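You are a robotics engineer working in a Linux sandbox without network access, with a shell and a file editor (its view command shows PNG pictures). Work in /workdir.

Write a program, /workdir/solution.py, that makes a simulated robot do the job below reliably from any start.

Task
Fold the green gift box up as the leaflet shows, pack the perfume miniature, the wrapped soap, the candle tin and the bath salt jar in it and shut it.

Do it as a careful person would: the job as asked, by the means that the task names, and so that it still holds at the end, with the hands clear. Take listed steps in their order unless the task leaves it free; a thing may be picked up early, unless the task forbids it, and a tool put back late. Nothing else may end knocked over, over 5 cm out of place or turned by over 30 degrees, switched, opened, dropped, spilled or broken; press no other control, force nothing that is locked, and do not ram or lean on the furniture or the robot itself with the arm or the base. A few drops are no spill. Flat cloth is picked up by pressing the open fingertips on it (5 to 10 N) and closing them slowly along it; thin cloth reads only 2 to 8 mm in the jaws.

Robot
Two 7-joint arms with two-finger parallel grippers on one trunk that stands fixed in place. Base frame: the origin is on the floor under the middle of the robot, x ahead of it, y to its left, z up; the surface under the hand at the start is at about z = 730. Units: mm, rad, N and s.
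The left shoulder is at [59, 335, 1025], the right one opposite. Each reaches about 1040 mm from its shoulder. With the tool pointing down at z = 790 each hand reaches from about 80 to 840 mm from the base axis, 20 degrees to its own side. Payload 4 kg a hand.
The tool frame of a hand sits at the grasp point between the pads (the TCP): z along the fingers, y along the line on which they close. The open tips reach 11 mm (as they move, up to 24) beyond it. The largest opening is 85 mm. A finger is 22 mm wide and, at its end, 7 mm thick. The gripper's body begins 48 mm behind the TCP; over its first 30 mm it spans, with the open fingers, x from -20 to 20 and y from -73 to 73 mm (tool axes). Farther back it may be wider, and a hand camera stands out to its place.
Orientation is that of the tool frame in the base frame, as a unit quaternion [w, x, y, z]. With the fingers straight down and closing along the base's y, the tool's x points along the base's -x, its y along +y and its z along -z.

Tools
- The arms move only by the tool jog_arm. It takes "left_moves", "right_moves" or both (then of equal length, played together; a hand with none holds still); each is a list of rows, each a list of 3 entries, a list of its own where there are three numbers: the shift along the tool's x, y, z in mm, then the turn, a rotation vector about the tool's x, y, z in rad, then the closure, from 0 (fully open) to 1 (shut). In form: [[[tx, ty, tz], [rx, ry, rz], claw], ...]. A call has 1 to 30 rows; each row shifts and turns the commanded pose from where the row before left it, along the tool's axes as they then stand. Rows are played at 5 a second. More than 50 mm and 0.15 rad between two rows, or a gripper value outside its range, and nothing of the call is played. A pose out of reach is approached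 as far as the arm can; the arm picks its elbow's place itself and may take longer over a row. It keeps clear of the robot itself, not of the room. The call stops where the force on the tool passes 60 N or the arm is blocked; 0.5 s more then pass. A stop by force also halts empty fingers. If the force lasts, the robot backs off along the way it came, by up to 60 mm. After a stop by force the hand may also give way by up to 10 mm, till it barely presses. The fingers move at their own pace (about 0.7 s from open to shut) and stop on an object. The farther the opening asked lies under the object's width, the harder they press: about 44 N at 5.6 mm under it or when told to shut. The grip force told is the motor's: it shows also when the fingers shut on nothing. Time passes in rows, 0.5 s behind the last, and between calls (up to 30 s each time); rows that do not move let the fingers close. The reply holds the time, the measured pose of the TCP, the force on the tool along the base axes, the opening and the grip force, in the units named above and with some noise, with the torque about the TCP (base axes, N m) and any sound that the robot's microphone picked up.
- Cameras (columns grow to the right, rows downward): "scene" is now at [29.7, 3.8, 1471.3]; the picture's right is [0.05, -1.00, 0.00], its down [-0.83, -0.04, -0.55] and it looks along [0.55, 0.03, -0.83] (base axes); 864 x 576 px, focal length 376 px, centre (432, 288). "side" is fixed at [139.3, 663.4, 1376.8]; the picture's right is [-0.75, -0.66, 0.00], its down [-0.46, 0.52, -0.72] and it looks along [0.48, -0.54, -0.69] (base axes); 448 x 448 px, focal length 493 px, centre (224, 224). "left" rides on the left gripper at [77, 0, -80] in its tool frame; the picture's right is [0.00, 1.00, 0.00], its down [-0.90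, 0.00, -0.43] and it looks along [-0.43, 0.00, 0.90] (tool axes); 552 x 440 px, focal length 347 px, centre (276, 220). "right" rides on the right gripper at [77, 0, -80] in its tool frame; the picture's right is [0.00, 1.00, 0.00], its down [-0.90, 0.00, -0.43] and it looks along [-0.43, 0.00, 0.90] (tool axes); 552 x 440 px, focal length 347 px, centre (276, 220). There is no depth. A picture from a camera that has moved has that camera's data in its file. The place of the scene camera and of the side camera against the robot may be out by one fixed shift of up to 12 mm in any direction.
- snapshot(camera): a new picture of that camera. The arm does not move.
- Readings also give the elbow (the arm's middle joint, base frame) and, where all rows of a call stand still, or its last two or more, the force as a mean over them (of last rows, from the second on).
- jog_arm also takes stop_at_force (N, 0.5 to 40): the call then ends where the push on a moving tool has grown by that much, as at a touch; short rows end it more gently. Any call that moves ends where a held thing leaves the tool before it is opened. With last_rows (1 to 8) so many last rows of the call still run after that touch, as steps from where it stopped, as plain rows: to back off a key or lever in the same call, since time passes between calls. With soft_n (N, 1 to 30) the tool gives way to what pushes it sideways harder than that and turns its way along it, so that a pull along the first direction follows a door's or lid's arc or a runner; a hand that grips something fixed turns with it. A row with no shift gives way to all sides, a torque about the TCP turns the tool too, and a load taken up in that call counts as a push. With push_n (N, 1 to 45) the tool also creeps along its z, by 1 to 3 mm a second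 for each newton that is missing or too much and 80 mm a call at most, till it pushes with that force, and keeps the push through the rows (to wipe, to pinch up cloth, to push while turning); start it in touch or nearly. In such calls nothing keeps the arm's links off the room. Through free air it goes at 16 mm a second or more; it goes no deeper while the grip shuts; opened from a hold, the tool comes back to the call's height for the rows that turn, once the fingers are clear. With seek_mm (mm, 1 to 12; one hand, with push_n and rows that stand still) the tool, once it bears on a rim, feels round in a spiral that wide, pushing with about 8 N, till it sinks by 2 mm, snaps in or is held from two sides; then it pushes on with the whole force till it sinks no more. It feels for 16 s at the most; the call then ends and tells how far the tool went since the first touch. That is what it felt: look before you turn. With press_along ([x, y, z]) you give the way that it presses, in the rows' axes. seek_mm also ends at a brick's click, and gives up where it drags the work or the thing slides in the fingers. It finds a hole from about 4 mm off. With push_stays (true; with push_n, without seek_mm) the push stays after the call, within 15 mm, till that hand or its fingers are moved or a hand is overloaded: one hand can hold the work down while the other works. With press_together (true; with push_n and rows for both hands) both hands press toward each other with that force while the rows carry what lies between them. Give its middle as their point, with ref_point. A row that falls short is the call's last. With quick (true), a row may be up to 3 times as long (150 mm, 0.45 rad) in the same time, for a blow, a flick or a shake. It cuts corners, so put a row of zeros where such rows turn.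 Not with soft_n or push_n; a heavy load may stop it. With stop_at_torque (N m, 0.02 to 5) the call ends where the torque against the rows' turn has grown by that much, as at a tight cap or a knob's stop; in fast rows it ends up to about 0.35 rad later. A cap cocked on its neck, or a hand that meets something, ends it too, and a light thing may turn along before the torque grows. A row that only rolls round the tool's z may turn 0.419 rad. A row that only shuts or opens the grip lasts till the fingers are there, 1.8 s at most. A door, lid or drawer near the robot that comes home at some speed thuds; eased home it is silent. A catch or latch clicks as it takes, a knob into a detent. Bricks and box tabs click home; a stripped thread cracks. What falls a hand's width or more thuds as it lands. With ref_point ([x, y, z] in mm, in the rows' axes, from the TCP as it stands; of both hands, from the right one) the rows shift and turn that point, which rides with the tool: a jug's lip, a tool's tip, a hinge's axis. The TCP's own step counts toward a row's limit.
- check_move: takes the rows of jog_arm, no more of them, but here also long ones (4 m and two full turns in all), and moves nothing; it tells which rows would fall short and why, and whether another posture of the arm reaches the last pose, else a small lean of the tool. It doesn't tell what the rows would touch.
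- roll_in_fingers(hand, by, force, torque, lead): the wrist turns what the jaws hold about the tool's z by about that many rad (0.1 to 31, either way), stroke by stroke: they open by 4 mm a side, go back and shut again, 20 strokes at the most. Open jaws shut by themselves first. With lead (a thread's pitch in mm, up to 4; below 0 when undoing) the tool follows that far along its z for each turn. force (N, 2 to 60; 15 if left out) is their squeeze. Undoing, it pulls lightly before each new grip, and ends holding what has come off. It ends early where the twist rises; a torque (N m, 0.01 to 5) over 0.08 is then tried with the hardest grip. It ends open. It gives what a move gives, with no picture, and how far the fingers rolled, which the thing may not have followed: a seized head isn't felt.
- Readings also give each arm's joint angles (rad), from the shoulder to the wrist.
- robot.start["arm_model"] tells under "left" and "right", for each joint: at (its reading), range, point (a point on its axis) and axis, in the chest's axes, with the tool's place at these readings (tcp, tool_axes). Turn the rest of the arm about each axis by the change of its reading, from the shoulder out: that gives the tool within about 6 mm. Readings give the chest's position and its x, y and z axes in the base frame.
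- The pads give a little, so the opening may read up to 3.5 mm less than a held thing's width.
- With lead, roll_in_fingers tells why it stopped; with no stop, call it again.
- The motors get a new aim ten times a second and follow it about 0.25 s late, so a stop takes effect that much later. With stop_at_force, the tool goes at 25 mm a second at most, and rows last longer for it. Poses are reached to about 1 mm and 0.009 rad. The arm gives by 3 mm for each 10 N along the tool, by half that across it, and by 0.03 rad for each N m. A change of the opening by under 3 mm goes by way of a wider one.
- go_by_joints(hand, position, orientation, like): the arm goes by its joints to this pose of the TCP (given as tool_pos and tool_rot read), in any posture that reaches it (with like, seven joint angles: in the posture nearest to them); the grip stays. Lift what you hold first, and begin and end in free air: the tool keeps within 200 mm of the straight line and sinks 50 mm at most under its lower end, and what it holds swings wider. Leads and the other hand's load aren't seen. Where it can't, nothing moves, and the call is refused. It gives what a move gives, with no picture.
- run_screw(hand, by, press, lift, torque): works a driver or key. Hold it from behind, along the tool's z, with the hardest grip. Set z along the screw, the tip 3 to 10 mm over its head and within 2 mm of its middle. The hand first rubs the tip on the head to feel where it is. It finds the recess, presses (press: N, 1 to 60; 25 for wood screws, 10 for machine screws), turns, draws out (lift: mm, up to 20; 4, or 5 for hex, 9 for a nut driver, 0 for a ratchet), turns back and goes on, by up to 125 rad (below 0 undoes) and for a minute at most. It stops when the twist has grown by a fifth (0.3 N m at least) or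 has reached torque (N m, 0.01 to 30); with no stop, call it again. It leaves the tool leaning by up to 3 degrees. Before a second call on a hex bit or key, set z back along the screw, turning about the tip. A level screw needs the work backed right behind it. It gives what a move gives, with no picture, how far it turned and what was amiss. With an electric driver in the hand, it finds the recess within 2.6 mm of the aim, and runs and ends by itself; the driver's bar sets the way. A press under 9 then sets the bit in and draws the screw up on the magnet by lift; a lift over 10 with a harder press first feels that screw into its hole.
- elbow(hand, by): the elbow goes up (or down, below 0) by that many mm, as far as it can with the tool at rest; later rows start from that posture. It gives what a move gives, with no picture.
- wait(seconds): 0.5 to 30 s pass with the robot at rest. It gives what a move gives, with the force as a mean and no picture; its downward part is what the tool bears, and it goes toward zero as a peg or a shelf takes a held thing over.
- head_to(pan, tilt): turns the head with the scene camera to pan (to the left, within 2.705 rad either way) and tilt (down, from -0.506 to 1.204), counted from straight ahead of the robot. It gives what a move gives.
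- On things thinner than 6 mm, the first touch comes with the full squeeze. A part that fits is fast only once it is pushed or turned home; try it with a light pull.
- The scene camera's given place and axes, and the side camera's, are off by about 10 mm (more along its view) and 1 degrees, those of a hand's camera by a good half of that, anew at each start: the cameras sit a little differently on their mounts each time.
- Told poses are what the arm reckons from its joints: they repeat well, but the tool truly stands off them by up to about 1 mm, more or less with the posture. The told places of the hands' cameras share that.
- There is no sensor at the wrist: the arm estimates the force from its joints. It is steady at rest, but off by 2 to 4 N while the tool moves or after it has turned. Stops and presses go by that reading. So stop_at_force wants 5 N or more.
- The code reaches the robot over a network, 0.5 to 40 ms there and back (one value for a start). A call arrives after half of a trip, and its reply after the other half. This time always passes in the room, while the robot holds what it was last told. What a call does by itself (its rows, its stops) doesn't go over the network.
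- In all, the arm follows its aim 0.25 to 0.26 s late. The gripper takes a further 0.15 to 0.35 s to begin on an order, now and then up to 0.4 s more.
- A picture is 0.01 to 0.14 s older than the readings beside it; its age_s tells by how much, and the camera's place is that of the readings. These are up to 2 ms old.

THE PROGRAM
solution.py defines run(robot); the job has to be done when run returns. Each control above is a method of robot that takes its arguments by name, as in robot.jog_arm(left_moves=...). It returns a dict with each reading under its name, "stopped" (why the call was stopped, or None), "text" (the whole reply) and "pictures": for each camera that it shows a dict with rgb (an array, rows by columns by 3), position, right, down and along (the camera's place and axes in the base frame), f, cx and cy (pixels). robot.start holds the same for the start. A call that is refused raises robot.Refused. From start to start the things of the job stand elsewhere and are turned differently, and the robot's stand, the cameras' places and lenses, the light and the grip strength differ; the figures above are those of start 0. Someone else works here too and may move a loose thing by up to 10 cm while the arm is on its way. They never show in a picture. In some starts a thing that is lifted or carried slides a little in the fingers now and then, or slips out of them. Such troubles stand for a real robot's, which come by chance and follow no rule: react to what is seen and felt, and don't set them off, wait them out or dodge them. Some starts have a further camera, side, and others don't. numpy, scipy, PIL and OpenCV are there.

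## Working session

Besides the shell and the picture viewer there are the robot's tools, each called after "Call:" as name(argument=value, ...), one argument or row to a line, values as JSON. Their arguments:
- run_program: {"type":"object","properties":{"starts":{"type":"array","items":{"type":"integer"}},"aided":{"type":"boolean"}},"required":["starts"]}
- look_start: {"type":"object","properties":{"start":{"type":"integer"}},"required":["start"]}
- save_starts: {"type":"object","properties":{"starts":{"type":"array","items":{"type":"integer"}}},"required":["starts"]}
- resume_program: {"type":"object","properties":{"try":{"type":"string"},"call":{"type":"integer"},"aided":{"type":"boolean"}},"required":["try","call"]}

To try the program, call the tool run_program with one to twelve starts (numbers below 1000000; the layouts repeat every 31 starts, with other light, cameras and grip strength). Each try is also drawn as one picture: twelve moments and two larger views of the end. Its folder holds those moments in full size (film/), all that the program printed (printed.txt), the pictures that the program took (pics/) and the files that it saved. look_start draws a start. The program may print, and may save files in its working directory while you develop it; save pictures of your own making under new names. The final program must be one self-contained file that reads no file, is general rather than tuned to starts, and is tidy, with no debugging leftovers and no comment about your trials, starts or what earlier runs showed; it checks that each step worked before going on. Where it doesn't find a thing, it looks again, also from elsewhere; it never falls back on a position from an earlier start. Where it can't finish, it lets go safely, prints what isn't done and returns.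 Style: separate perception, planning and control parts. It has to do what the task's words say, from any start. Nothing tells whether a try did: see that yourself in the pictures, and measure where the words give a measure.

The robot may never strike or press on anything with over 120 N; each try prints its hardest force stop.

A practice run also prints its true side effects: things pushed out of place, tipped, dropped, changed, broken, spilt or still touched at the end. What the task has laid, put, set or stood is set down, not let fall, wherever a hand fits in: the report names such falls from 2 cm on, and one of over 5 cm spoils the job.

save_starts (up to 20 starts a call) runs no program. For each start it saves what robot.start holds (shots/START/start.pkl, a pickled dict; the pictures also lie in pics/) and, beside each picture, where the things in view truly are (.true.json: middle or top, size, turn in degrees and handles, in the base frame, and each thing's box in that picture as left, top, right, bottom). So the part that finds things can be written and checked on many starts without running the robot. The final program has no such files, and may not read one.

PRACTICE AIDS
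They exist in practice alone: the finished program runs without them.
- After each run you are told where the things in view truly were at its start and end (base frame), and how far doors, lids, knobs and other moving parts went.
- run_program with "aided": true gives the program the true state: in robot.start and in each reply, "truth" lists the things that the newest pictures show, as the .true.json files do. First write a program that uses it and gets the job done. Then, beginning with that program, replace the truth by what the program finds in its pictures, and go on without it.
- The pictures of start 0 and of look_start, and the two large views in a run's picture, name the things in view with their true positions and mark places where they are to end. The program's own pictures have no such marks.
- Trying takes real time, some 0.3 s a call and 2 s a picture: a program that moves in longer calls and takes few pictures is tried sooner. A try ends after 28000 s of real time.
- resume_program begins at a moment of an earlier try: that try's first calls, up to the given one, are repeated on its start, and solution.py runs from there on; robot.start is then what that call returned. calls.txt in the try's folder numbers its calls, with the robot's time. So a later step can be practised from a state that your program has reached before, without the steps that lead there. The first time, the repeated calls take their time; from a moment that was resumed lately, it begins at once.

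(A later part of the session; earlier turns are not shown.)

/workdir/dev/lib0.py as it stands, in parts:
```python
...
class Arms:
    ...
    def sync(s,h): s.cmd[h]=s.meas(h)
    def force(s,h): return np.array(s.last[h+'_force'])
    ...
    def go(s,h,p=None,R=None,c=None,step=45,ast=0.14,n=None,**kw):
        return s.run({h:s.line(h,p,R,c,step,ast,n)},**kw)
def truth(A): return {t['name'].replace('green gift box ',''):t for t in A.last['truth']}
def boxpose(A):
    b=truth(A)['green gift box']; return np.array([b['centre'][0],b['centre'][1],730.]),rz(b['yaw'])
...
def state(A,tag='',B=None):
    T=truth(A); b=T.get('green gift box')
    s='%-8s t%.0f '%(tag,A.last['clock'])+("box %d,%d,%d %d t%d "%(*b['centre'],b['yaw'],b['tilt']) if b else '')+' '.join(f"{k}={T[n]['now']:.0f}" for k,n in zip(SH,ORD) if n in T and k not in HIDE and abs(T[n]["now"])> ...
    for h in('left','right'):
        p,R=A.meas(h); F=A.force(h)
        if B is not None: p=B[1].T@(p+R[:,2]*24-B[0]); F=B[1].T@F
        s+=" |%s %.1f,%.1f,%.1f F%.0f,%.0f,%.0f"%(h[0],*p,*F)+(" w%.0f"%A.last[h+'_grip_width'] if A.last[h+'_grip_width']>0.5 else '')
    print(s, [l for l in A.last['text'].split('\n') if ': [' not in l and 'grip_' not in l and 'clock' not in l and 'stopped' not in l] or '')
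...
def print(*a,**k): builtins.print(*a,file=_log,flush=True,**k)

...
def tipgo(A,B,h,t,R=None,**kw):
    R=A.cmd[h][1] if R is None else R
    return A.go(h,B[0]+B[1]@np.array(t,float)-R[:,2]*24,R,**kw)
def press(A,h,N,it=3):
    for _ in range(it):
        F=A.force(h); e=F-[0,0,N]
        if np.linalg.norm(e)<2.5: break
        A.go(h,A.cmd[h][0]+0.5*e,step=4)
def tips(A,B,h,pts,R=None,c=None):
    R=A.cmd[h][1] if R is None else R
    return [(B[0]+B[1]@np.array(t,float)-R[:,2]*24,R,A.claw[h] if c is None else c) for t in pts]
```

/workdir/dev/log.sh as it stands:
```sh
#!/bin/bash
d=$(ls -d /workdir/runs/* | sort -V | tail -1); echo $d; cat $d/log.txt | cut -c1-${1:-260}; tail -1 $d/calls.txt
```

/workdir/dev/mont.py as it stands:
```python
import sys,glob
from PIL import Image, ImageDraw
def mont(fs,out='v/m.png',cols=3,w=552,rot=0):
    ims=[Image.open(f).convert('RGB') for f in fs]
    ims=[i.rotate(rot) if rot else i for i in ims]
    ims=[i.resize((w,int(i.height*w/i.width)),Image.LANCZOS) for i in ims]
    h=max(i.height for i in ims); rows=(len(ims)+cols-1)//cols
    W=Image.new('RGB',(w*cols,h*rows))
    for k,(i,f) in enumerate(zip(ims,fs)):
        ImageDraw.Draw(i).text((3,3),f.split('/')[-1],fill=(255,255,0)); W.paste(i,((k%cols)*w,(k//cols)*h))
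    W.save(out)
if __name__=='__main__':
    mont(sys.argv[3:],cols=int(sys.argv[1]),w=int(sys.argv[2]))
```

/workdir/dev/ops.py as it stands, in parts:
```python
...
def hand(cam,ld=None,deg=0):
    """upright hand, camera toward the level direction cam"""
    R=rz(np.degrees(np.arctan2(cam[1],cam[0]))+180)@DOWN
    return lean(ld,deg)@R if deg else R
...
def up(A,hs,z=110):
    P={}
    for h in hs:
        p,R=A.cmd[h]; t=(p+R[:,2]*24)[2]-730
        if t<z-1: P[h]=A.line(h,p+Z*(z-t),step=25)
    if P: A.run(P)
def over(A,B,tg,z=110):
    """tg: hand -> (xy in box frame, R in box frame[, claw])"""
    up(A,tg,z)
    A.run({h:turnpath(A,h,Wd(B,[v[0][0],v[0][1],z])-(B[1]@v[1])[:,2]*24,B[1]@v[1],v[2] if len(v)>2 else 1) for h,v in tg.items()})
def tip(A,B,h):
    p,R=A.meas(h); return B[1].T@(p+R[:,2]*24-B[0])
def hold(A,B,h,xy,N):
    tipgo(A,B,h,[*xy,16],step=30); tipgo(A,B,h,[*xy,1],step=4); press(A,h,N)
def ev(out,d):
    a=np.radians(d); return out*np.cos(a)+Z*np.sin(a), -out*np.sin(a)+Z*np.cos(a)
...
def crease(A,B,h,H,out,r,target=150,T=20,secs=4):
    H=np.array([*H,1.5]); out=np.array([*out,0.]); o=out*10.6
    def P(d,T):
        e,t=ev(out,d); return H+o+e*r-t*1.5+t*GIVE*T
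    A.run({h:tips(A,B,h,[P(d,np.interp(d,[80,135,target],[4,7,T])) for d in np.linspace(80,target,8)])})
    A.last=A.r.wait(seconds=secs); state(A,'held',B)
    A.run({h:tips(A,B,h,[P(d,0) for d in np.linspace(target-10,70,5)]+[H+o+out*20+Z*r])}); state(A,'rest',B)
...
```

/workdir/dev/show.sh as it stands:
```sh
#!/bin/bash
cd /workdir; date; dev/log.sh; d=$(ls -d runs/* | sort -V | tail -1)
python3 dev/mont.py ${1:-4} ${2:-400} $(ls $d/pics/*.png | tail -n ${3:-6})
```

Call:
resume_program(
  try="runs/024_start22",
  call=155,
  aided=true,
)

```text
start 22: the program ran to its end; ended at 362 s after 66 calls; force stops 0; side effects: none; picture: runs/025_start22/film.png
truly, at the start (base frame, mm): green gift box middle [383.0, 244.0, 731.0], turned -58.0 degrees; perfume miniature middle [448.0, -196.0, 749.0], turned 75.0 degrees; green gift box inside top [384.0, 245.0, 733.0], turned -58.0 degrees; wrapped soap middle [470.0, -114.0, 749.0], turned 79.0 degrees; candle tin middle [544.0, -222.0, 750.0], turned 75.0 degrees; bath salt jar middle [566.0, -141.0, 751.0], turned 75.0 degrees; goods board middle [505.0, -168.0, 734.0], turned 75.0 degrees; green gift box lid middle [541.0, 342.0, 731.0], turned to 0.0 degrees (shut 90.0, open 0.0); green gift box right lid wing middle [599.0, 254.0, 731.0], turned to 0.0 degrees (shut 90.0, open 0.0); green gift box back wall middle [464.0, 295.0, 731.0], turned to -0.0 degrees (shut 90.0, open 0.0); green gift box right back ear middle [525.0, 196.0, 731.0], turned to 0.0 degrees (shut 90.0, open 0.0); green gift box lid flap middle [614.0, 388.0, 731.0], turned to 0.0 degrees (shut 90.0, open 0.0); green gift box left lid wing middle [487.0, 434.0, 731.0], turned to 0.0 degrees (shut 90.0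, open 0.0); green gift box left back ear middle [403.0, 392.0, 731.0], turned to 0.0 degrees (shut 90.0, open 0.0); green gift box right side middle [444.0, 146.0, 731.0], turned to 0.0 degrees (shut 90.0, open 0.0); gift box leaflet middle [848.0, 229.0, 863.0], turned -90.0 degrees
truly, at the end (base frame, mm): green gift box middle [399.0, 167.0, 732.0], turned -77.0 degrees; perfume miniature middle [448.0, -196.0, 749.0], turned 75.0 degrees; green gift box inside top [401.0, 167.0, 733.0], turned -77.0 degrees; wrapped soap middle [470.0, -114.0, 749.0], turned 79.0 degrees; candle tin middle [544.0, -222.0, 750.0], turned 75.0 degrees; bath salt jar middle [566.0, -141.0, 751.0], turned 75.0 degrees; green gift box lid flap middle [650.0, 225.0, 746.0], turned to 89.3 degrees (shut 90.0, open 0.0); green gift box lid middle [581.0, 209.0, 732.0], turned to -0.0 degrees (shut 90.0, open 0.0); green gift box back wall middle [493.0, 189.0, 732.0], turned to -0.0 degrees (shut 90.0, open 0.0); green gift box right back ear middle [493.0, 111.0, 751.0], turned to 75.2 degrees (shut 90.0, open 0.0); green gift box left back ear middle [458.0, 258.0, 751.0], turned to 77.9 degrees (shut 90.0, open 0.0); gift box leaflet middle [848.0, 229.0, 863.0], turned -90.0 degrees; green gift box right lid wing middle [607.0, 106.0, 732.0], turned to 0.3 degrees (shut 90.0, open 0.0); green gift box left lid wing middle [559.0, 313.0, 732.0], turned to 0.4 degrees (shut 90.0, open 0.0); green gift box right side middle [421.0, 73.0, 751.0], turned to 88.9 degrees (shut 90.0, open 0.0); green gift box left side middle [377.0, 261.0, 751.0], turned to 88.9 degrees (shut 90.0, open 0.0)
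truly, parts that move: green gift box lid turns from 90 (shut) to 0 (open) degrees: 0 at the start, -0.2 to 0.1 on the way, -0 at the end; green gift box right lid wing turns from 90 (shut) to 0 (open) degrees: 0 at the start, 0 to 0.3 on the way, 0.3 at the end; green gift box back wall turns from 90 (shut) to 0 (open) degrees: -0 at the start, -0.1 to 0.4 on the way, -0 at the end; green gift box right back ear turns from 90 (shut) to 0 (open) degrees: 0 at the start, 0 to 75.3 on the way, 75.2 at the end; green gift box lid flap turns from 90 (shut) to 0 (open) degrees: 0 at the start, 0 to 161.1 on the way, 89.3 at the end; green gift box left lid wing turns from 90 (shut) to 0 (open) degrees: 0 at the start, 0 to 0.4 on the way, 0.4 at the end; green gift box left back ear turns from 90 (shut) to 0 (open) degrees: 0 at the start, 0 to 78 on the way, 77.9 at the end; green gift box right side turns from 90 (shut) to 0 (open) degrees: 0 at the start, 0 to 89 on the way, 88.9 at the end
```

```bash
/workdir/dev/show.sh 2 500 2 | sed 's/Ls=8. Rs=8. //; s/Lfe=.. //; s/Rfe=.. //; s/Lbe=.. //; s/Rbe=.. //'
```

```text
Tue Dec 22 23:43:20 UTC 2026
/workdir/runs/025_start22
top      t262 box 407,170,731 -77 t0 FW=89 WT=77 IW=102 |l -18.6,38.7,6.7 F-2,-5,45 |r 0.3,-73.4,42.7 F-2,1,0 
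top      t263 box 407,170,731 -77 t0 FW=91 WT=81 IW=98 |l -18.6,38.7,6.7 F-2,-5,46 |r 0.2,-72.1,41.9 F1,-0,7 ['heard: click, click']
top      t264 box 407,170,731 -77 t0 FW=91 WT=85 IW=94 |l -18.7,38.8,6.7 F-2,-5,45 |r 0.2,-71.8,41.0 F4,-2,16 
top      t265 box 407,170,731 -77 t0 FW=91 WT=88 IW=90 |l -18.7,38.9,6.7 F-2,-4,45 |r 0.1,-71.7,40.7 F5,-4,25 
in       t282 box 408,171,732 -77 t0 Fl=1 |l -4.8,196.7,7.6 F-0,-2,37 |r 132.4,196.4,0.5 F8,-0,5 
arc      t286 box 408,171,732 -77 t0 Fl=1 |l -4.9,196.7,7.6 F-0,-2,36 |r 110.1,196.3,24.4 F-2,2,-2 
off      t287 box 408,171,732 -77 t0 Fl=1 |l -4.9,196.7,7.6 F-1,-3,36 |r 139.1,196.3,24.8 F-2,2,-2 
80       t290 box 408,171,732 -77 t0 Fl=1 |l -4.9,196.6,7.6 F-1,-3,36 |r 103.8,196.1,19.8 F-1,0,-1 
held     t295 box 408,171,732 -77 t0 Fl=1 |l -4.9,196.6,7.6 F-1,-3,37 |r 81.2,196.1,5.4 F-4,1,-1 
rest     t297 box 408,171,732 -77 t0 Fl=1 |l -4.9,196.6,7.6 F0,-2,38 |r 122.8,195.8,23.6 F-0,1,-0 
in       t311 box 407,173,732 -76 t0 Fl=1 |l -131.6,197.1,0.4 F-12,2,3 |r 8.8,198.9,7.7 F2,-3,33 
arc      t315 box 407,173,732 -76 t0 Fl=1 |l -109.9,197.2,25.4 F-2,0,-1 |r 8.8,199.0,7.7 F2,-3,32 
off      t316 box 407,173,732 -76 t0 Fl=1 |l -138.5,196.1,25.6 F-0,1,-1 |r 8.8,199.0,7.7 F3,-3,32 
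80       t319 box 407,173,732 -76 t0 Fl=1 |l -103.5,197.0,21.2 F-1,1,0 |r 8.7,199.1,7.7 F3,-2,32 
held     t324 box 407,173,732 -76 t0 Fl=1 |l -80.4,197.3,6.9 F-1,-1,0 |r 8.7,199.1,7.7 F2,-3,33 
rest     t326 box 407,173,732 -76 t0 Fl=1 |l -123.2,196.9,23.7 F-1,1,1 |r 8.7,199.1,7.7 F3,-3,32 
in       t346 box 404,171,732 -77 t0 Fl=6 |l -0.1,298.0,2.8 F1,15,-1 |r -5.2,169.9,7.8 F2,-3,33 
arc      t350 box 403,171,732 -77 t0 Fl=69 |l 0.1,280.0,28.7 F-0,9,4 |r -5.3,169.8,7.8 F1,-3,33 
off      t351 box 403,171,732 -77 t0 Fl=32 |l 0.3,303.8,24.2 F-2,1,2 |r -5.3,169.8,7.8 F1,-3,34 
80       t354 box 403,171,732 -77 t0 Fl=89 |l 0.3,271.5,21.0 F-0,6,1 |r -5.0,170.8,7.8 F2,-2,34 
held     t359 box 403,171,732 -77 t0 Fl=161 |l -0.0,250.0,9.7 F-3,5,5 |r -5.1,170.8,7.8 F2,-2,34 
rest     t360 box 403,171,732 -77 t0 Fl=89 |l -0.6,288.4,22.7 F-2,1,1 |r -5.1,170.8,7.8 F2,-2,35 
end      t362 box 399,167,732 -77 t0 Fl=89 |l 6.0,285.1,110.1 F-4,1,1 |r 7.0,158.2,108.7 F0,0,-1 
221 362.2 s snapshot
```

View /workdir/v/m.png

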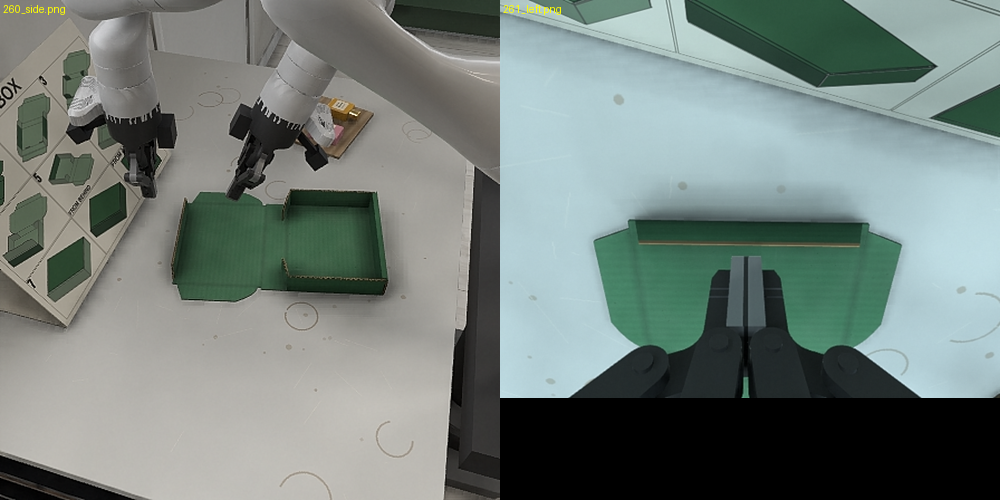

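```bash
cd /workdir && cat >> dev/ops.py <<'EOF'
def resync(A,h,dz=45):
    A.go(h,A.cmd[h][0]+Z*dz,step=15); A.last=A.r.wait(seconds=0.5); A.sync(h)
EOF
sed -i 's/^SH=.*/SH=["Ls","Rs","Lfe","Rfe","Lbe","Rbe","FW","WT","IW","BW","Lid","Lw","Rw","Fl"]; HIDE=set()/; s/if n in T and abs(T\[n\]\[.now.\])>0.5/if n in T and k not in HIDE and abs(T[n]["now"])>0.5/' dev/lib0.py
cat > dev/e14.py <<'EOF'
def run(robot):
    HIDE.update(['Ls','Rs','Lfe','Rfe','Lbe','Rbe','FW','WT','IW'])
    A=Arms(robot); A.claw={'left':1,'right':1}
    A.last=robot.wait(seconds=0.5); B=boxpose(A); h='right'
    A.go(h,A.cmd[h][0]+B[1]@np.array([0,8,0])); resync(A,h)
    tipgo(A,B,h,[0,-73,50],step=20); tipgo(A,B,h,[0,-73,28],step=4); state(A,'top',B)
    resync(A,'left'); B=boxpose(A)
    over(A,B,{'right':((140,196),hand([1,0])),'left':((-5,196),hand([-1,0],[-1,0],28))})
    hold(A,B,'left',(-5,196),38); B=boxpose(A); print(truth(A)['green gift box'],truth(A).get('right lid wing'))
    tipgo(A,B,h,[142,196,25],step=30); robot.snapshot(camera='right')
    tipgo(A,B,h,[142,196,8],step=30); tipgo(A,B,h,[142,196,1],step=3); state(A,'down',B)
    for x in (138,135,132,129,126,123,120):
        tipgo(A,B,h,[x,196,1],n=2); state(A,'x%d'%x,B)
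    robot.snapshot(camera='right')
    for z in (2,3,4,5,6,8,10,13):
        tipgo(A,B,h,[120,196,z],n=2); state(A,'z%d'%z,B)
    robot.snapshot(camera='right')
EOF
cat dev/lib0.py dev/ops.py dev/e14.py > solution.py
```

```text
(no output)
```

Call:
resume_program(
  try="runs/024_start22",
  call=155,
  aided=true,
)

```text
start 22: the program ran to its end; ended at 294 s after 36 calls; force stops 0; side effects: coffret lid is still touched; coffret right dust is still touched; picture: runs/026_start22/film.png
truly, at the start (base frame, mm): green gift box middle [383.0, 244.0, 731.0], turned -58.0 degrees; perfume miniature middle [448.0, -196.0, 749.0], turned 75.0 degrees; green gift box inside top [384.0, 245.0, 733.0], turned -58.0 degrees; wrapped soap middle [470.0, -114.0, 749.0], turned 79.0 degrees; candle tin middle [544.0, -222.0, 750.0], turned 75.0 degrees; bath salt jar middle [566.0, -141.0, 751.0], turned 75.0 degrees; goods board middle [505.0, -168.0, 734.0], turned 75.0 degrees; green gift box lid middle [541.0, 342.0, 731.0], turned to 0.0 degrees (shut 90.0, open 0.0); green gift box right lid wing middle [599.0, 254.0, 731.0], turned to 0.0 degrees (shut 90.0, open 0.0); green gift box back wall middle [464.0, 295.0, 731.0], turned to -0.0 degrees (shut 90.0, open 0.0); green gift box right back ear middle [525.0, 196.0, 731.0], turned to 0.0 degrees (shut 90.0, open 0.0); green gift box lid flap middle [614.0, 388.0, 731.0], turned to 0.0 degrees (shut 90.0, open 0.0); green gift box left lid wing middle [487.0, 434.0, 731.0], turned to 0.0 degrees (shut 90.0, open 0.0); green gift box left back ear middle [403.0, 392.0, 731.0], turned to 0.0 degrees (shut 90.0, open 0.0); green gift box right side middle [444.0, 146.0, 731.0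], turned to 0.0 degrees (shut 90.0, open 0.0); gift box leaflet middle [848.0, 229.0, 863.0], turned -90.0 degrees
truly, at the end (base frame, mm): green gift box middle [407.0, 171.0, 732.0], turned -77.0 degrees; perfume miniature middle [448.0, -196.0, 749.0], turned 75.0 degrees; green gift box inside top [409.0, 171.0, 733.0], turned -77.0 degrees; wrapped soap middle [470.0, -114.0, 749.0], turned 79.0 degrees; candle tin middle [544.0, -222.0, 750.0], turned 75.0 degrees; bath salt jar middle [566.0, -141.0, 751.0], turned 75.0 degrees; green gift box lid middle [589.0, 214.0, 731.0], turned to 0.1 degrees (shut 90.0, open 0.0); green gift box right lid wing middle [616.0, 111.0, 734.0], turned to 11.1 degrees (shut 90.0, open 0.0); green gift box lid flap middle [672.0, 234.0, 732.0], turned to 0.6 degrees (shut 90.0, open 0.0); green gift box left lid wing middle [566.0, 318.0, 732.0], turned to 0.4 degrees (shut 90.0, open 0.0); green gift box back wall middle [501.0, 193.0, 731.0], turned to -0.1 degrees (shut 90.0, open 0.0); green gift box right back ear middle [502.0, 115.0, 751.0], turned to 75.2 degrees (shut 90.0, open 0.0); green gift box left back ear middle [465.0, 262.0, 751.0], turned to 78.0 degrees (shut 90.0, open 0.0); green gift box right side middle [430.0, 76.0, 751.0], turned to 89.0 degrees (shut 90.0, open 0.0); green gift box left side middle [385.0, 265.0, 751.0], turned to 88.9 degrees (shut 90.0, open 0.0); gift box leaflet middle [848.0, 229.0, 863.0], turned -90.0 degrees
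truly, parts that move: green gift box lid turns from 90 (shut) to 0 (open) degrees: 0 at the start, -0.2 to 0.1 on the way, 0.1 at the end; green gift box right lid wing turns from 90 (shut) to 0 (open) degrees: 0 at the start, 0 to 11.1 on the way, 11.1 at the end; green gift box back wall turns from 90 (shut) to 0 (open) degrees: -0 at the start, -0.1 to 0.4 on the way, -0.1 at the end; green gift box right back ear turns from 90 (shut) to 0 (open) degrees: 0 at the start, 0 to 75.3 on the way, 75.2 at the end; green gift box lid flap turns from 90 (shut) to 0 (open) degrees: 0 at the start, 0 to 0.6 on the way, 0.6 at the end; green gift box left lid wing turns from 90 (shut) to 0 (open) degrees: 0 at the start, 0 to 0.4 on the way, 0.4 at the end; green gift box left back ear turns from 90 (shut) to 0 (open) degrees: 0 at the start, 0 to 78 on the way, 78 at the end; green gift box right side turns from 90 (shut) to 0 (open) degrees: 0 at the start, 0 to 89 on the way, 89 at the end
```

```bash
/workdir/dev/show.sh 3 552 3; /workdir/dev/log.sh 900 | head -3
```

```text
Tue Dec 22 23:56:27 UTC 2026
/workdir/runs/026_start22
top      t263 box 407,170,731 -77 t0  |l -18.6,38.7,6.6 F-2,-5,45 |r 0.1,-71.3,40.9 F5,-3,22 ['heard: click, click']
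{'name': 'green gift box', 'centre': [407.0, 170.0, 732.0], 'size': [193.0, 153.0, 3.0], 'yaw': -77.0, 'tilt': 0, 'foot_top_z': [730.0, 733.0]} {'name': 'green gift box right lid wing', 'centre': [616.0, 111.0, 731.0], 'handles': [[625.0, 105.0, 732.0]], 'move
down     t280 box 407,170,732 -77 t0 Fl=1 |l -5.7,196.1,7.5 F-0,-2,38 |r 142.4,196.2,0.5 F-3,3,-0 
x138     t281 box 407,170,732 -77 t0 Fl=1 |l -5.7,196.1,7.5 F-0,-2,38 |r 138.5,196.8,1.1 F-1,1,-2 
x135     t282 box 407,170,732 -77 t0 Fl=1 |l -5.7,196.1,7.5 F-1,-2,37 |r 135.1,196.6,0.3 F-1,2,-1 
x132     t283 box 407,170,732 -77 t0 Fl=1 |l -5.7,196.1,7.5 F-1,-2,37 |r 132.6,196.6,0.5 F-1,2,-2 
x129     t284 box 407,170,732 -77 t0 Fl=1 |l -5.7,196.1,7.5 F-1,-2,37 |r 131.5,197.0,1.0 F3,2,1 
x126     t285 box 407,170,732 -77 t0 Fl=1 |l -5.8,196.1,7.4 F-1,-2,36 |r 131.4,197.0,1.0 F6,2,1 
x123     t286 box 407,170,732 -77 t0 Fl=1 |l -5.9,196.1,7.4 F-1,-2,36 |r 131.4,196.9,1.1 F8,1,2 
x120     t287 box 407,170,732 -77 t0 Fl=1 |l -5.9,196.1,7.4 F-1,-2,36 |r 131.4,196.9,1.1 F12,-2,4 
z2       t288 box 407,170,732 -77 t0 Fl=1 |l -5.9,196.1,7.4 F-2,-2,36 |r 131.3,197.0,1.1 F11,-0,1 
z3       t289 box 407,170,732 -77 t0 Fl=1 |l -5.9,196.1,7.4 F-1,-2,37 |r 131.3,197.0,1.1 F11,0,-0 
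z4       t290 box 407,170,732 -77 t0 Fl=1 |l -5.9,196.1,7.4 F-2,-2,37 |r 131.4,197.0,1.3 F10,1,-2 
z5       t291 box 407,171,732 -77 t0 Rw=2 Fl=1 |l -5.9,196.2,7.4 F-2,-2,37 |r 131.6,197.1,1.9 F11,-1,-2 
z6       t292 box 407,171,732 -77 t0 Rw=3 Fl=1 |l -5.9,196.2,7.4 F-2,-2,37 |r 131.5,197.1,2.3 F10,-0,-2 
z8       t293 box 407,171,732 -77 t0 Rw=5 Fl=1 |l -5.9,196.2,7.4 F-2,-3,37 |r 131.2,197.0,3.6 F10,0,-2 
z10      t294 box 407,171,732 -77 t0 Rw=8 Fl=1 |l -5.9,196.2,7.4 F-2,-3,38 |r 131.0,197.0,5.4 F7,2,-4 
z13      t294 box 407,171,732 -77 t0 Rw=11 Fl=1 |l -6.0,196.2,7.4 F-2,-3,38 |r 130.6,196.8,7.7 F7,2,-5 
191 294.5 s snapshot
/workdir/runs/026_start22
top      t263 box 407,170,731 -77 t0  |l -18.6,38.7,6.6 F-2,-5,45 |r 0.1,-71.3,40.9 F5,-3,22 ['heard: click, click']
{'name': 'green gift box', 'centre': [407.0, 170.0, 732.0], 'size': [193.0, 153.0, 3.0], 'yaw': -77.0, 'tilt': 0, 'foot_top_z': [730.0, 733.0]} {'name': 'green gift box right lid wing', 'centre': [616.0, 111.0, 731.0], 'handles': [[625.0, 105.0, 732.0]], 'moves': 'turns', 'axis': [-0.97, -0.23, 0.0], 'pivot': [610.0, 124.0, 731.0], 'now': 0.3, 'shut_open': [90.0, 0.0]}
```

View /workdir/v/m.png

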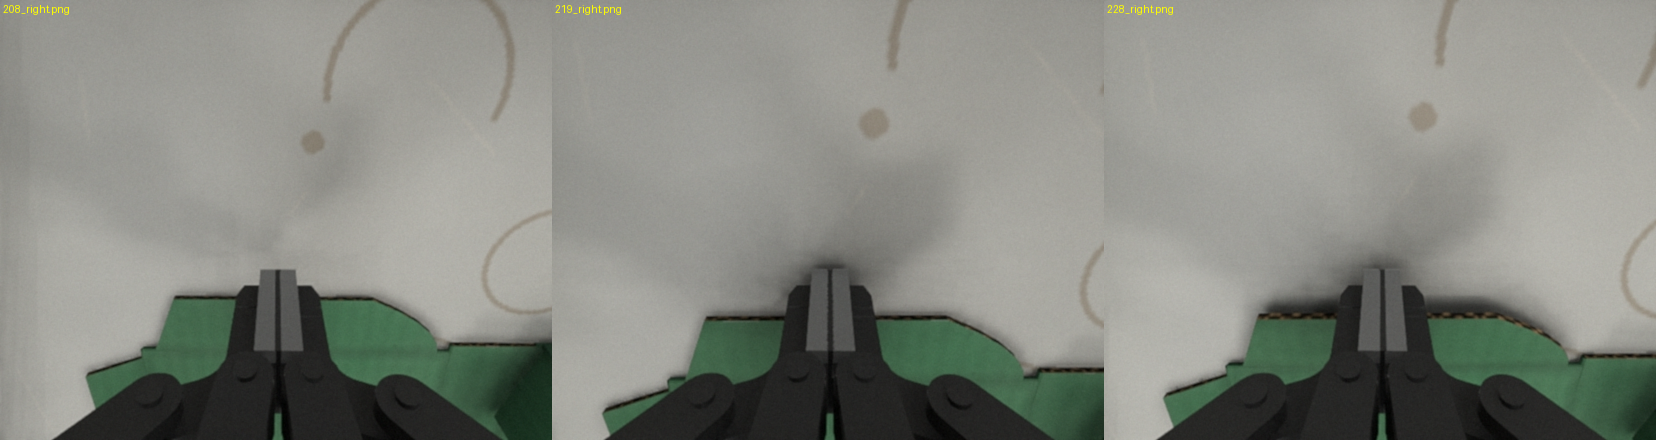

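```bash
cd /workdir && cat >> dev/ops.py <<'EOF'
def cmdtip(A,B,h):
    p,R=A.cmd[h]; return B[1].T@(p+R[:,2]*24-B[0])
def raise2(A,B,h,H,out,L,N=16,top=62,lead=7):
    H=np.array([*H,0.]); out=np.array([*out,0.]); o=out*10.6; F=lambda:B[1].T@A.force(h)
    tipgo(A,B,h,H+o+out*(L+8)+Z*8,step=30); tipgo(A,B,h,H+o+out*(L+8)-Z*2,step=4)
    z0=tip(A,B,h)[2]; H[2]=z0; state(A,'table',B)
    tipgo(A,B,h,H+o+out*(L+6)+Z*1,n=1); F0=F(); d=0.6*N
    for _ in range(4):
        tipgo(A,B,h,H+o+out*(L-d)+Z*0.5,step=4); f=(F()-F0)@out; state(A,'in %.0f'%f,B)
        if f>N-2: break
        d+=min(8,0.75*(N-f))
    Lm=(tip(A,B,h)-H-o)@out; give=Lm-(L-d); print('L',Lm,'give',give)
    pts=[]
    for a in np.linspace(0,top,15)[1:]:
        e,t=ev(out,a); pts.append(H+o+Z*0.5+e*(L-give*np.interp(a,[0,25,65],[1,.88,.5]))+out*(Lm-L)+t*lead*np.interp(a,[0,14,25],[0,.7,1]))
    A.run({h:tips(A,B,h,pts)}); state(A,'arc',B)
    tipgo(A,B,h,H+o+out*(L+5)+Z*(L*0.8),step=10); state(A,'off',B)
def fold(A,w,H,out,L,N,secs,target=150):
    raise2(A,boxpose(A),w,H,out,L,N); B=boxpose(A); T=6
    H3=np.array([*H,1.5]); o3=np.array([*out,0.]); r=L*0.7
    tipgo(A,B,w,H3+o3*(L+15.6)+Z*5,step=12)
    A.run({w:tips(A,B,w,[H3+o3*(10.6+L*np.cos(np.radians(d))-GIVE*T)+Z*(5+(r-5)*(d-25)/65) for d in np.linspace(25,80,8)])}); state(A,'80',B)
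    crease(A,B,w,H,out,r,target=target,T=14,secs=secs)
EOF
cat > dev/e13.py <<'EOF'
def run(robot):
    HIDE.update(['Ls','Rs','Lfe','Rfe','Lbe','Rbe','FW','WT','IW'])
    A=Arms(robot); A.claw={'left':1,'right':1}
    A.last=robot.wait(seconds=0.5); B=boxpose(A); h='right'
    A.go(h,A.cmd[h][0]+B[1]@np.array([0,8,0])); resync(A,h)
    tipgo(A,B,h,[0,-73,50],step=20); tipgo(A,B,h,[0,-73,28],step=4); state(A,'top',B)
    resync(A,'left'); B=boxpose(A)
    over(A,B,{'right':((140,196),hand([1,0])),'left':((-5,196),hand([-1,0],[-1,0],28))})
    hold(A,B,'left',(-5,196),38); fold(A,'right',(92,196),(1,0),29.5,16,2)
    B=boxpose(A)
    over(A,B,{'left':((-140,196),hand([-1,0])),'right':((5,196),hand([1,0],[1,-0.4],28))})
    hold(A,B,'right',(5,196),38); fold(A,'left',(-92,196),(-1,0),29.5,16,2)
    B=boxpose(A)
    over(A,B,{'left':((0,305),hand([0,1])),'right':((0,165),hand([0,-1],[0.3,-1],28))})
    hold(A,B,'right',(0,165),40); fold(A,'left',(0,257.7),(0,1),30,18,2)
    up(A,['left','right']); B=boxpose(A)
    over(A,B,{'left':((0,285),hand([0,1])),'right':((0,-83),hand([1,0],[1,-0.6],25))})
    state(A,'end',B)
    robot.snapshot(camera='side'); robot.snapshot(camera='left')
EOF
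cat dev/lib0.py dev/ops.py dev/e13.py > solution.py
```

```text
(no output)
```

Call:
resume_program(
  try="runs/024_start22",
  call=155,
  aided=true,
)

```text
start 22: the program ran to its end; ended at 374 s after 72 calls; force stops 0; side effects: none; picture: runs/027_start22/film.png
truly, at the start (base frame, mm): green gift box middle [383.0, 244.0, 731.0], turned -58.0 degrees; perfume miniature middle [448.0, -196.0, 749.0], turned 75.0 degrees; green gift box inside top [384.0, 245.0, 733.0], turned -58.0 degrees; wrapped soap middle [470.0, -114.0, 749.0], turned 79.0 degrees; candle tin middle [544.0, -222.0, 750.0], turned 75.0 degrees; bath salt jar middle [566.0, -141.0, 751.0], turned 75.0 degrees; goods board middle [505.0, -168.0, 734.0], turned 75.0 degrees; green gift box lid middle [541.0, 342.0, 731.0], turned to 0.0 degrees (shut 90.0, open 0.0); green gift box right lid wing middle [599.0, 254.0, 731.0], turned to 0.0 degrees (shut 90.0, open 0.0); green gift box back wall middle [464.0, 295.0, 731.0], turned to -0.0 degrees (shut 90.0, open 0.0); green gift box right back ear middle [525.0, 196.0, 731.0], turned to 0.0 degrees (shut 90.0, open 0.0); green gift box lid flap middle [614.0, 388.0, 731.0], turned to 0.0 degrees (shut 90.0, open 0.0); green gift box left lid wing middle [487.0, 434.0, 731.0], turned to 0.0 degrees (shut 90.0, open 0.0); green gift box left back ear middle [403.0, 392.0, 731.0], turned to 0.0 degrees (shut 90.0, open 0.0); green gift box right side middle [444.0, 146.0, 731.0], turned to 0.0 degrees (shut 90.0, open 0.0); gift box leaflet middle [848.0, 229.0, 863.0], turned -90.0 degrees
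truly, at the end (base frame, mm): green gift box middle [402.0, 170.0, 732.0], turned -76.0 degrees; perfume miniature middle [448.0, -196.0, 749.0], turned 75.0 degrees; green gift box inside top [404.0, 170.0, 733.0], turned -76.0 degrees; wrapped soap middle [470.0, -114.0, 749.0], turned 79.0 degrees; candle tin middle [544.0, -222.0, 750.0], turned 75.0 degrees; bath salt jar middle [566.0, -141.0, 751.0], turned 75.0 degrees; green gift box wall top middle [330.0, 153.0, 770.0], turned to 87.8 degrees (shut 90.0, open 0.0); green gift box front wall middle [327.0, 152.0, 751.0], turned to 89.2 degrees (shut 90.0, open 0.0); green gift box inner wall middle [334.0, 153.0, 751.0], turned to 91.1 degrees (shut 90.0, open 0.0); green gift box lid flap middle [652.0, 231.0, 746.0], turned to 89.6 degrees (shut 90.0, open 0.0); green gift box lid middle [583.0, 214.0, 731.0], turned to 0.0 degrees (shut 90.0, open 0.0); green gift box right side middle [425.0, 76.0, 751.0], turned to 88.9 degrees (shut 90.0, open 0.0); gift box leaflet middle [848.0, 229.0, 863.0], turned -90.0 degrees; green gift box left side middle [379.0, 264.0, 751.0], turned to 88.9 degrees (shut 90.0, open 0.0); green gift box left lid wing middle [564.0, 304.0, 746.0], turned to 89.8 degrees (shut 90.0, open 0.0); green gift box right lid wing middle [607.0, 125.0, 746.0], turned to 91.2 degrees (shut 90.0, open 0.0)
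truly, parts that move: green gift box lid turns from 90 (shut) to 0 (open) degrees: 0 at the start, -0.2 to 0.2 on the way, 0 at the end; green gift box right lid wing turns from 90 (shut) to 0 (open) degrees: 0 at the start, 0 to 164.1 on the way, 91.2 at the end; green gift box back wall turns from 90 (shut) to 0 (open) degrees: -0 at the start, -0.2 to 0.4 on the way, -0 at the end; green gift box right back ear turns from 90 (shut) to 0 (open) degrees: 0 at the start, 0 to 75.3 on the way, 75.2 at the end; green gift box lid flap turns from 90 (shut) to 0 (open) degrees: 0 at the start, 0 to 161.5 on the way, 89.6 at the end; green gift box left lid wing turns from 90 (shut) to 0 (open) degrees: 0 at the start, 0 to 161.8 on the way, 89.8 at the end; green gift box left back ear turns from 90 (shut) to 0 (open) degrees: 0 at the start, 0 to 78 on the way, 77.9 at the end; green gift box right side turns from 90 (shut) to 0 (open) degrees: 0 at the start, 0 to 89 on the way, 88.9 at the end
```

```bash
/workdir/dev/show.sh 2 450 2
```

```text
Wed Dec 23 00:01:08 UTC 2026
/workdir/runs/027_start22
top      t263 box 408,170,731 -77 t0  |l -18.6,39.0,6.6 F-3,-5,47 |r 0.0,-71.7,41.1 F5,-3,22 ['heard: click, click']
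table    t278 box 408,171,732 -77 t0 Fl=1 |l -5.4,196.1,7.4 F2,-1,36 |r 139.3,196.5,0.4 F-1,2,1 
in 8     t280 box 408,171,732 -77 t0 Fl=1 |l -5.4,196.1,7.4 F2,-2,35 |r 132.3,196.7,1.5 F8,-0,3 
in 13    t280 box 408,171,732 -76 t0 Fl=1 |l -6.7,196.6,7.4 F-1,-1,35 |r 130.8,197.7,1.7 F13,-1,4 
in 15    t281 box 408,171,732 -76 t0 Fl=1 |l -7.0,196.7,7.4 F-3,-1,36 |r 130.5,198.0,1.7 F15,-2,4 
L 27.874074601529564 give 15.666644404293631
arc      t285 box 408,172,732 -76 t0 Rw=64 Fl=1 |l -7.9,196.7,7.2 F-4,-1,35 |r 112.5,197.7,28.3 F9,-1,7 
off      t286 box 408,172,732 -76 t0 Rw=30 Fl=1 |l -7.9,196.7,7.3 F-4,-2,35 |r 136.7,195.9,25.1 F-1,2,-1 
80       t289 box 408,172,732 -76 t0 Rw=85 Fl=1 |l -3.5,196.5,7.3 F-4,-1,36 |r 107.8,198.0,22.5 F3,3,1 
held     t294 box 408,172,732 -76 t0 Rw=164 Fl=1 |l -3.5,196.5,7.3 F-4,-2,36 |r 82.9,197.4,9.1 F1,2,3 
rest     t296 box 408,172,732 -76 t0 Rw=91 Fl=1 |l -3.5,196.5,7.3 F-4,-2,36 |r 122.1,195.6,22.7 F-1,2,-1 
table    t307 box 408,175,732 -76 t0 Rw=91 Fl=1 |l -140.4,195.8,0.0 F-2,1,2 |r 5.2,199.2,7.7 F1,-3,34 
in 10    t309 box 408,175,732 -76 t0 Rw=91 Fl=1 |l -132.0,195.9,2.5 F-11,-0,4 |r 5.1,199.2,7.6 F1,-3,33 
in 15    t310 box 408,175,732 -76 t0 Rw=91 Fl=1 |l -131.9,195.9,2.5 F-17,2,4 |r 5.1,199.2,7.6 F1,-4,33 
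L 29.258606407182263 give 13.773916097176711
arc      t314 box 408,175,732 -76 t0 Lw=64 Rw=91 Fl=1 |l -113.9,195.8,28.6 F-10,-1,7 |r 5.3,199.3,7.6 F1,-3,33 
off      t315 box 408,175,732 -76 t0 Lw=29 Rw=91 Fl=1 |l -137.6,195.5,25.2 F-3,-0,0 |r 5.3,199.3,7.6 F2,-3,33 
80       t318 box 408,175,732 -76 t0 Lw=81 Rw=91 Fl=1 |l -107.9,196.3,22.3 F-9,1,4 |r 5.3,199.3,7.6 F2,-2,34 
held     t323 box 408,175,732 -76 t0 Lw=162 Rw=91 Fl=1 |l -82.1,196.3,9.4 F-4,-0,3 |r 5.4,199.3,7.6 F2,-3,34 
rest     t324 box 409,175,732 -76 t0 Lw=90 Rw=91 Fl=1 |l -123.2,195.6,23.5 F-1,0,0 |r 5.3,199.4,7.7 F2,-3,33 
table    t345 box 406,174,732 -76 t0 Lw=90 Rw=91 Fl=1 |l 0.1,306.3,0.1 F-2,0,3 |r -3.9,171.4,7.5 F4,-4,34 
in 15    t347 box 406,174,732 -76 t0 Lw=90 Rw=91 Fl=7 |l -0.9,297.9,5.9 F-0,18,2 |r -3.9,171.4,7.5 F4,-5,35 
in 17    t348 box 406,174,732 -76 t0 Lw=90 Rw=91 Fl=7 |l -0.9,297.7,6.1 F-0,20,2 |r -3.9,171.4,7.5 F4,-5,34 
L 29.420755004172484 give 12.133399212487646
arc      t351 box 406,174,732 -76 t0 Lw=90 Rw=91 Fl=20 |l -0.2,272.6,26.4 F-2,1,1 |r -4.1,171.3,7.5 F3,-4,34 
off      t352 box 406,174,732 -76 t0 Lw=90 Rw=91 Fl=20 |l -0.0,303.1,24.7 F-1,1,1 |r -4.0,171.4,7.5 F4,-5,34 
80       t355 box 406,174,732 -76 t0 Lw=90 Rw=91 Fl=83 |l -0.6,273.4,23.8 F-2,6,4 |r -4.0,171.3,7.5 F5,-4,35 
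held     t360 box 406,174,732 -76 t0 Lw=90 Rw=91 Fl=162 |l -0.9,247.7,9.7 F-2,4,5 |r -4.2,171.4,7.6 F5,-5,35 
rest     t362 box 406,174,732 -76 t0 Lw=90 Rw=91 Fl=90 |l 0.1,288.6,24.0 F-1,-1,2 |r -4.1,171.5,7.6 F4,-4,35 
end      t374 box 402,170,732 -76 t0 Lw=90 Fl=90 |l -1.0,284.3,111.0 F-2,1,1 |r -0.4,-82.5,109.2 F-2,1,-1 
227 373.7 s snapshot
```

```bash
cd /workdir && cat > dev/e15.py <<'EOF'
def lidpt(a,th,d):
    """point on the lid's outer face, d from its hinge"""
    a,b=np.radians(a),np.radians(a+th)
    return np.array([0,76.5+38*np.cos(a)+d*np.cos(b)+1.5*np.sin(b),1.5+38*np.sin(a)+d*np.sin(b)-1.5*np.cos(b)])
def run(robot):
    HIDE.update(['Ls','Rs','Lfe','Rfe','FW','WT','IW'])
    A=Arms(robot); A.claw={'left':1,'right':1}
    A.last=robot.wait(seconds=0.5); B=boxpose(A); h='left'
    over(A,B,{'right':((20,-82),hand([0,-1],[0.6,-0.8],25))})
    tipgo(A,B,'right',[20,-82,55],step=20); tipgo(A,B,'right',[20,-82,36],step=4); press(A,'right',20); state(A,'hold',B)
    B=boxpose(A); o=np.array([-10,10.6,0])
    tipgo(A,B,h,[-10,285,8],step=25); tipgo(A,B,h,[-10,285,0],step=4)
    tipgo(A,B,h,[-10,259.2+10.6-7,0],step=4); state(A,'in',B)
    for r in (np.linspace(0,8,5),np.linspace(8,18,5)):
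        A.run({h:tips(A,B,h,[lidpt(a,a*0.9,144.7-np.interp(a,[0,18],[7,3]))+o for a in r[1:]])}); state(A,'lift',B)
    c=cmdtip(A,B,h); tipgo(A,B,h,[-10,285,c[2]],step=10); state(A,'off',B)
    tipgo(A,B,h,[-10,285,8],step=25)
    for r in (np.linspace(7,20,5),np.linspace(20,35,5),np.linspace(35,52,5)):
        A.run({h:tips(A,B,h,[lidpt(a,a*0.7,144.7-3)+o-Z*20 for a in r])}); state(A,'arc',B)
    K=np.array([(52,36,120),(65,36,95),(80,38,80),(90,48,78),(90,62,84),(84,76,88),(78,86,88),(76,94,88),(82,92,90),(90,90,92),(93,90,95)],float)
    for k in range(1,len(K)):
        pts=[]
        for s in (1/3,2/3,1):
            a,th,d=K[k-1]+s*(K[k]-K[k-1]); pts.append(lidpt(a,th,d)+o)
        A.run({h:tips(A,B,h,pts)}); state(A,'%d/%d'%tuple(K[k][:2]),B)
        if k in(6,8): robot.snapshot(camera='side')
    A.go(h,A.cmd[h][0]-Z*8,step=3); state(A,'press',B)
    A.last=robot.wait(seconds=8); state(A,'held',B)
    A.go(h,A.cmd[h][0]+Z*70,step=6); state(A,'off',B)
    for _ in range(3): A.last=robot.wait(seconds=3); state(A,'wait',B)
    robot.snapshot(camera='side'); robot.snapshot(camera='left')
EOF
cat dev/lib0.py dev/ops.py dev/e15.py > solution.py
```

```text
(no output)
```

Call:
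resume_program(
  try="runs/027_start22",
  call=227,
  aided=true,
)

```text
start 22: the program ran to its end; ended at 438 s after 38 calls; force stops 0; side effects: coffret front is still touched; coffret roll is still touched; picture: runs/028_start22/film.png
truly, at the start (base frame, mm): green gift box middle [383.0, 244.0, 731.0], turned -58.0 degrees; perfume miniature middle [448.0, -196.0, 749.0], turned 75.0 degrees; green gift box inside top [384.0, 245.0, 733.0], turned -58.0 degrees; wrapped soap middle [470.0, -114.0, 749.0], turned 79.0 degrees; candle tin middle [544.0, -222.0, 750.0], turned 75.0 degrees; bath salt jar middle [566.0, -141.0, 751.0], turned 75.0 degrees; goods board middle [505.0, -168.0, 734.0], turned 75.0 degrees; green gift box lid middle [541.0, 342.0, 731.0], turned to 0.0 degrees (shut 90.0, open 0.0); green gift box right lid wing middle [599.0, 254.0, 731.0], turned to 0.0 degrees (shut 90.0, open 0.0); green gift box back wall middle [464.0, 295.0, 731.0], turned to -0.0 degrees (shut 90.0, open 0.0); green gift box right back ear middle [525.0, 196.0, 731.0], turned to 0.0 degrees (shut 90.0, open 0.0); green gift box lid flap middle [614.0, 388.0, 731.0], turned to 0.0 degrees (shut 90.0, open 0.0); green gift box left lid wing middle [487.0, 434.0, 731.0], turned to 0.0 degrees (shut 90.0, open 0.0); green gift box left back ear middle [403.0, 392.0, 731.0], turned to 0.0 degrees (shut 90.0, open 0.0); green gift box right side middle [444.0, 146.0, 731.0], turned to 0.0 degrees (shut 90.0, open 0.0); gift box leaflet middle [848.0, 229.0, 863.0], turned -90.0 degrees
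truly, at the end (base frame, mm): green gift box middle [401.0, 171.0, 732.0], turned -76.0 degrees; perfume miniature middle [448.0, -196.0, 749.0], turned 75.0 degrees; green gift box inside top [403.0, 172.0, 733.0], turned -76.0 degrees; candle tin middle [544.0, -222.0, 750.0], turned 75.0 degrees; bath salt jar middle [566.0, -141.0, 751.0], turned 75.0 degrees; green gift box wall top middle [330.0, 153.0, 770.0], turned to 87.8 degrees (shut 90.0, open 0.0); green gift box front wall middle [326.0, 153.0, 751.0], turned to 89.2 degrees (shut 90.0, open 0.0); green gift box inner wall middle [333.0, 154.0, 751.0], turned to 91.1 degrees (shut 90.0, open 0.0); green gift box left front ear middle [312.0, 225.0, 751.0], turned to 89.5 degrees (shut 90.0, open 0.0); green gift box right side middle [425.0, 78.0, 751.0], turned to 88.9 degrees (shut 90.0, open 0.0); green gift box left side middle [377.0, 265.0, 751.0], turned to 88.9 degrees (shut 90.0, open 0.0); green gift box left back ear middle [458.0, 264.0, 751.0], turned to 77.9 degrees (shut 90.0, open 0.0); green gift box right back ear middle [496.0, 117.0, 751.0], turned to 75.1 degrees (shut 90.0, open 0.0); green gift box back wall middle [494.0, 195.0, 732.0], turned to -0.4 degrees (shut 90.0, open 0.0); green gift box lid middle [582.0, 217.0, 732.0], turned to 1.0 degrees (shut 90.0, open 0.0); green gift box left lid wing middle [561.0, 307.0, 747.0], turned to 89.7 degrees (shut 90.0, open 0.0)
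truly, parts that move: green gift box lid turns from 90 (shut) to 0 (open) degrees: 0 at the start, -0.2 to 16.1 on the way, 1 at the end; green gift box right lid wing turns from 90 (shut) to 0 (open) degrees: 0 at the start, 0 to 164.1 on the way, 91.1 at the end; green gift box back wall turns from 90 (shut) to 0 (open) degrees: -0 at the start, -0.4 to 7.3 on the way, -0.4 at the end; green gift box right back ear turns from 90 (shut) to 0 (open) degrees: 0 at the start, 0 to 75.3 on the way, 75.1 at the end; green gift box lid flap turns from 90 (shut) to 0 (open) degrees: 0 at the start, 0 to 161.5 on the way, 89.7 at the end; green gift box left lid wing turns from 90 (shut) to 0 (open) degrees: 0 at the start, 0 to 161.8 on the way, 89.7 at the end; green gift box left back ear turns from 90 (shut) to 0 (open) degrees: 0 at the start, 0 to 78 on the way, 77.9 at the end; green gift box right side turns from 90 (shut) to 0 (open) degrees: 0 at the start, 0 to 89 on the way, 88.9 at the end
```

```bash
/workdir/dev/show.sh 4 420 4
```

```text
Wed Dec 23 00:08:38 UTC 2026
/workdir/runs/028_start22
hold     t388 box 402,170,732 -76 t0 Lw=90 Rw=91 Fl=90 |l -1.3,284.3,111.2 F-1,2,1 |r 20.9,-81.6,38.9 F1,-1,19 
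in       t393 box 401,170,732 -76 t0 Lw=90 Rw=91 Fl=91 |l -11.1,269.4,2.4 F-2,11,1 |r 20.5,-82.3,38.7 F1,-1,20 
lift     t394 box 401,170,732 -76 t0 BW=7 Lid=8 Lw=90 Rw=91 Fl=91 |l -11.2,263.3,43.9 F-4,6,0 |r 20.5,-82.3,38.7 F0,-1,20 
lift     t395 box 401,170,733 -76 t1 Rbe=75 Lid=16 Lw=90 Rw=91 Fl=91 |l -11.1,244.0,92.5 F-3,6,2 |r 20.6,-82.9,38.4 F2,-2,20 
off      t397 box 401,170,731 -76 t0 Lid=2 Lw=90 Rw=91 Fl=90 |l -9.3,284.4,91.4 F-2,0,1 |r 20.5,-82.5,38.8 F0,-1,20 
arc      t400 box 400,171,732 -76 t0 Lid=1 Lw=90 Rw=91 Fl=90 |l -9.4,240.9,72.9 F-3,2,0 |r 20.4,-82.9,38.7 F1,-1,19 
arc      t401 box 400,171,732 -76 t0 Lid=1 Lw=90 Rw=91 Fl=90 |l -9.6,191.6,125.2 F-2,3,1 |r 20.4,-82.9,38.7 F1,-1,19 
arc      t403 box 400,171,732 -76 t0 Lbe=78 Rbe=75 Lid=1 Lw=90 |l -9.5,116.4,153.7 F-3,2,1 |r 20.4,-82.9,38.7 F-0,0,18 
65/36    t404 box 401,171,732 -76 t0 Lbe=78 Rbe=75 Lid=1 Lw=90 |l -9.4,85.9,130.1 F-1,1,0 |r 20.4,-82.9,38.7 F0,-1,19 
80/38    t405 box 401,171,732 -76 t0 Lbe=78 Rbe=75 Lid=1 Lw=90 |l -9.2,57.4,110.5 F-0,2,1 |r 20.4,-82.9,38.7 F0,-2,19 
90/48    t406 box 401,171,732 -76 t0 Lbe=78 Rbe=75 Lid=1 Lw=90 |l -8.9,30.1,92.8 F-1,2,-1 |r 20.4,-82.9,38.7 F0,-1,20 
90/62    t407 box 401,171,732 -76 t0 Lbe=78 Rbe=75 Lid=1 Lw=90 |l -9.2,14.1,81.1 F-3,2,1 |r 20.3,-82.8,38.7 F0,-1,19 
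84/76    t408 box 401,171,732 -76 t0 Lbe=78 Rbe=75 Lid=1 Lw=90 |l -9.1,8.7,71.1 F-3,1,0 |r 20.3,-82.8,38.7 F1,-0,20 
78/86    t410 box 401,171,732 -76 t0 Lbe=78 Rbe=75 Lid=1 Lw=90 |l -8.7,11.1,64.1 F-2,2,1 |r 20.3,-82.8,38.7 F1,-1,20 
76/94    t411 box 401,171,732 -76 t0 Lbe=78 Rbe=75 Lid=1 Lw=90 |l -8.8,10.3,55.0 F-2,2,2 |r 20.3,-82.8,38.7 F1,-0,20 
82/92    t412 box 401,171,732 -76 t0 Lbe=78 Rbe=75 Lid=1 Lw=90 |l -9.7,3.3,50.3 F-2,2,1 |r 20.3,-82.8,38.7 F1,-1,20 
90/90    t413 box 401,171,732 -76 t0 Lbe=78 Rbe=75 Lid=1 Lw=90 |l -8.9,-5.2,41.5 F-2,3,1 |r 20.2,-82.8,38.7 F2,-1,20 
93/90    t414 box 401,171,732 -76 t0 Lbe=78 Rbe=75 Lid=1 Lw=90 |l -8.9,-8.8,36.0 F-2,2,2 |r 20.2,-82.8,38.7 F2,-1,20 
press    t415 box 401,171,732 -76 t0 Lbe=78 Rbe=75 Lid=1 Lw=90 |l -9.6,-9.3,28.5 F-2,2,1 |r 20.2,-82.8,38.7 F2,-1,20 
held     t424 box 401,171,732 -76 t0 Lbe=78 Rbe=75 Lid=1 Lw=90 |l -9.4,-9.2,28.7 F-3,0,2 |r 20.1,-82.8,38.7 F1,-1,20 
off      t427 box 401,171,732 -76 t0 Lbe=78 Rbe=75 Lid=1 Lw=90 |l -8.8,-9.9,98.5 F-3,1,1 |r 20.1,-82.8,38.7 F2,-1,20 
wait     t430 box 401,171,732 -76 t0 Lbe=78 Rbe=75 Lid=1 Lw=90 |l -8.9,-10.0,98.3 F-2,1,0 |r 20.0,-82.8,38.7 F2,-2,20 
wait     t434 box 401,171,732 -76 t0 Lbe=78 Rbe=75 Lid=1 Lw=90 |l -8.9,-10.0,98.2 F-2,1,-0 |r 19.8,-82.8,38.7 F2,-2,19 
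wait     t437 box 401,171,732 -76 t0 Lbe=78 Rbe=75 Lid=1 Lw=90 |l -8.9,-10.0,98.2 F-2,2,-0 |r 19.8,-82.8,38.6 F2,-2,19 
265 437.5 s snapshot
```

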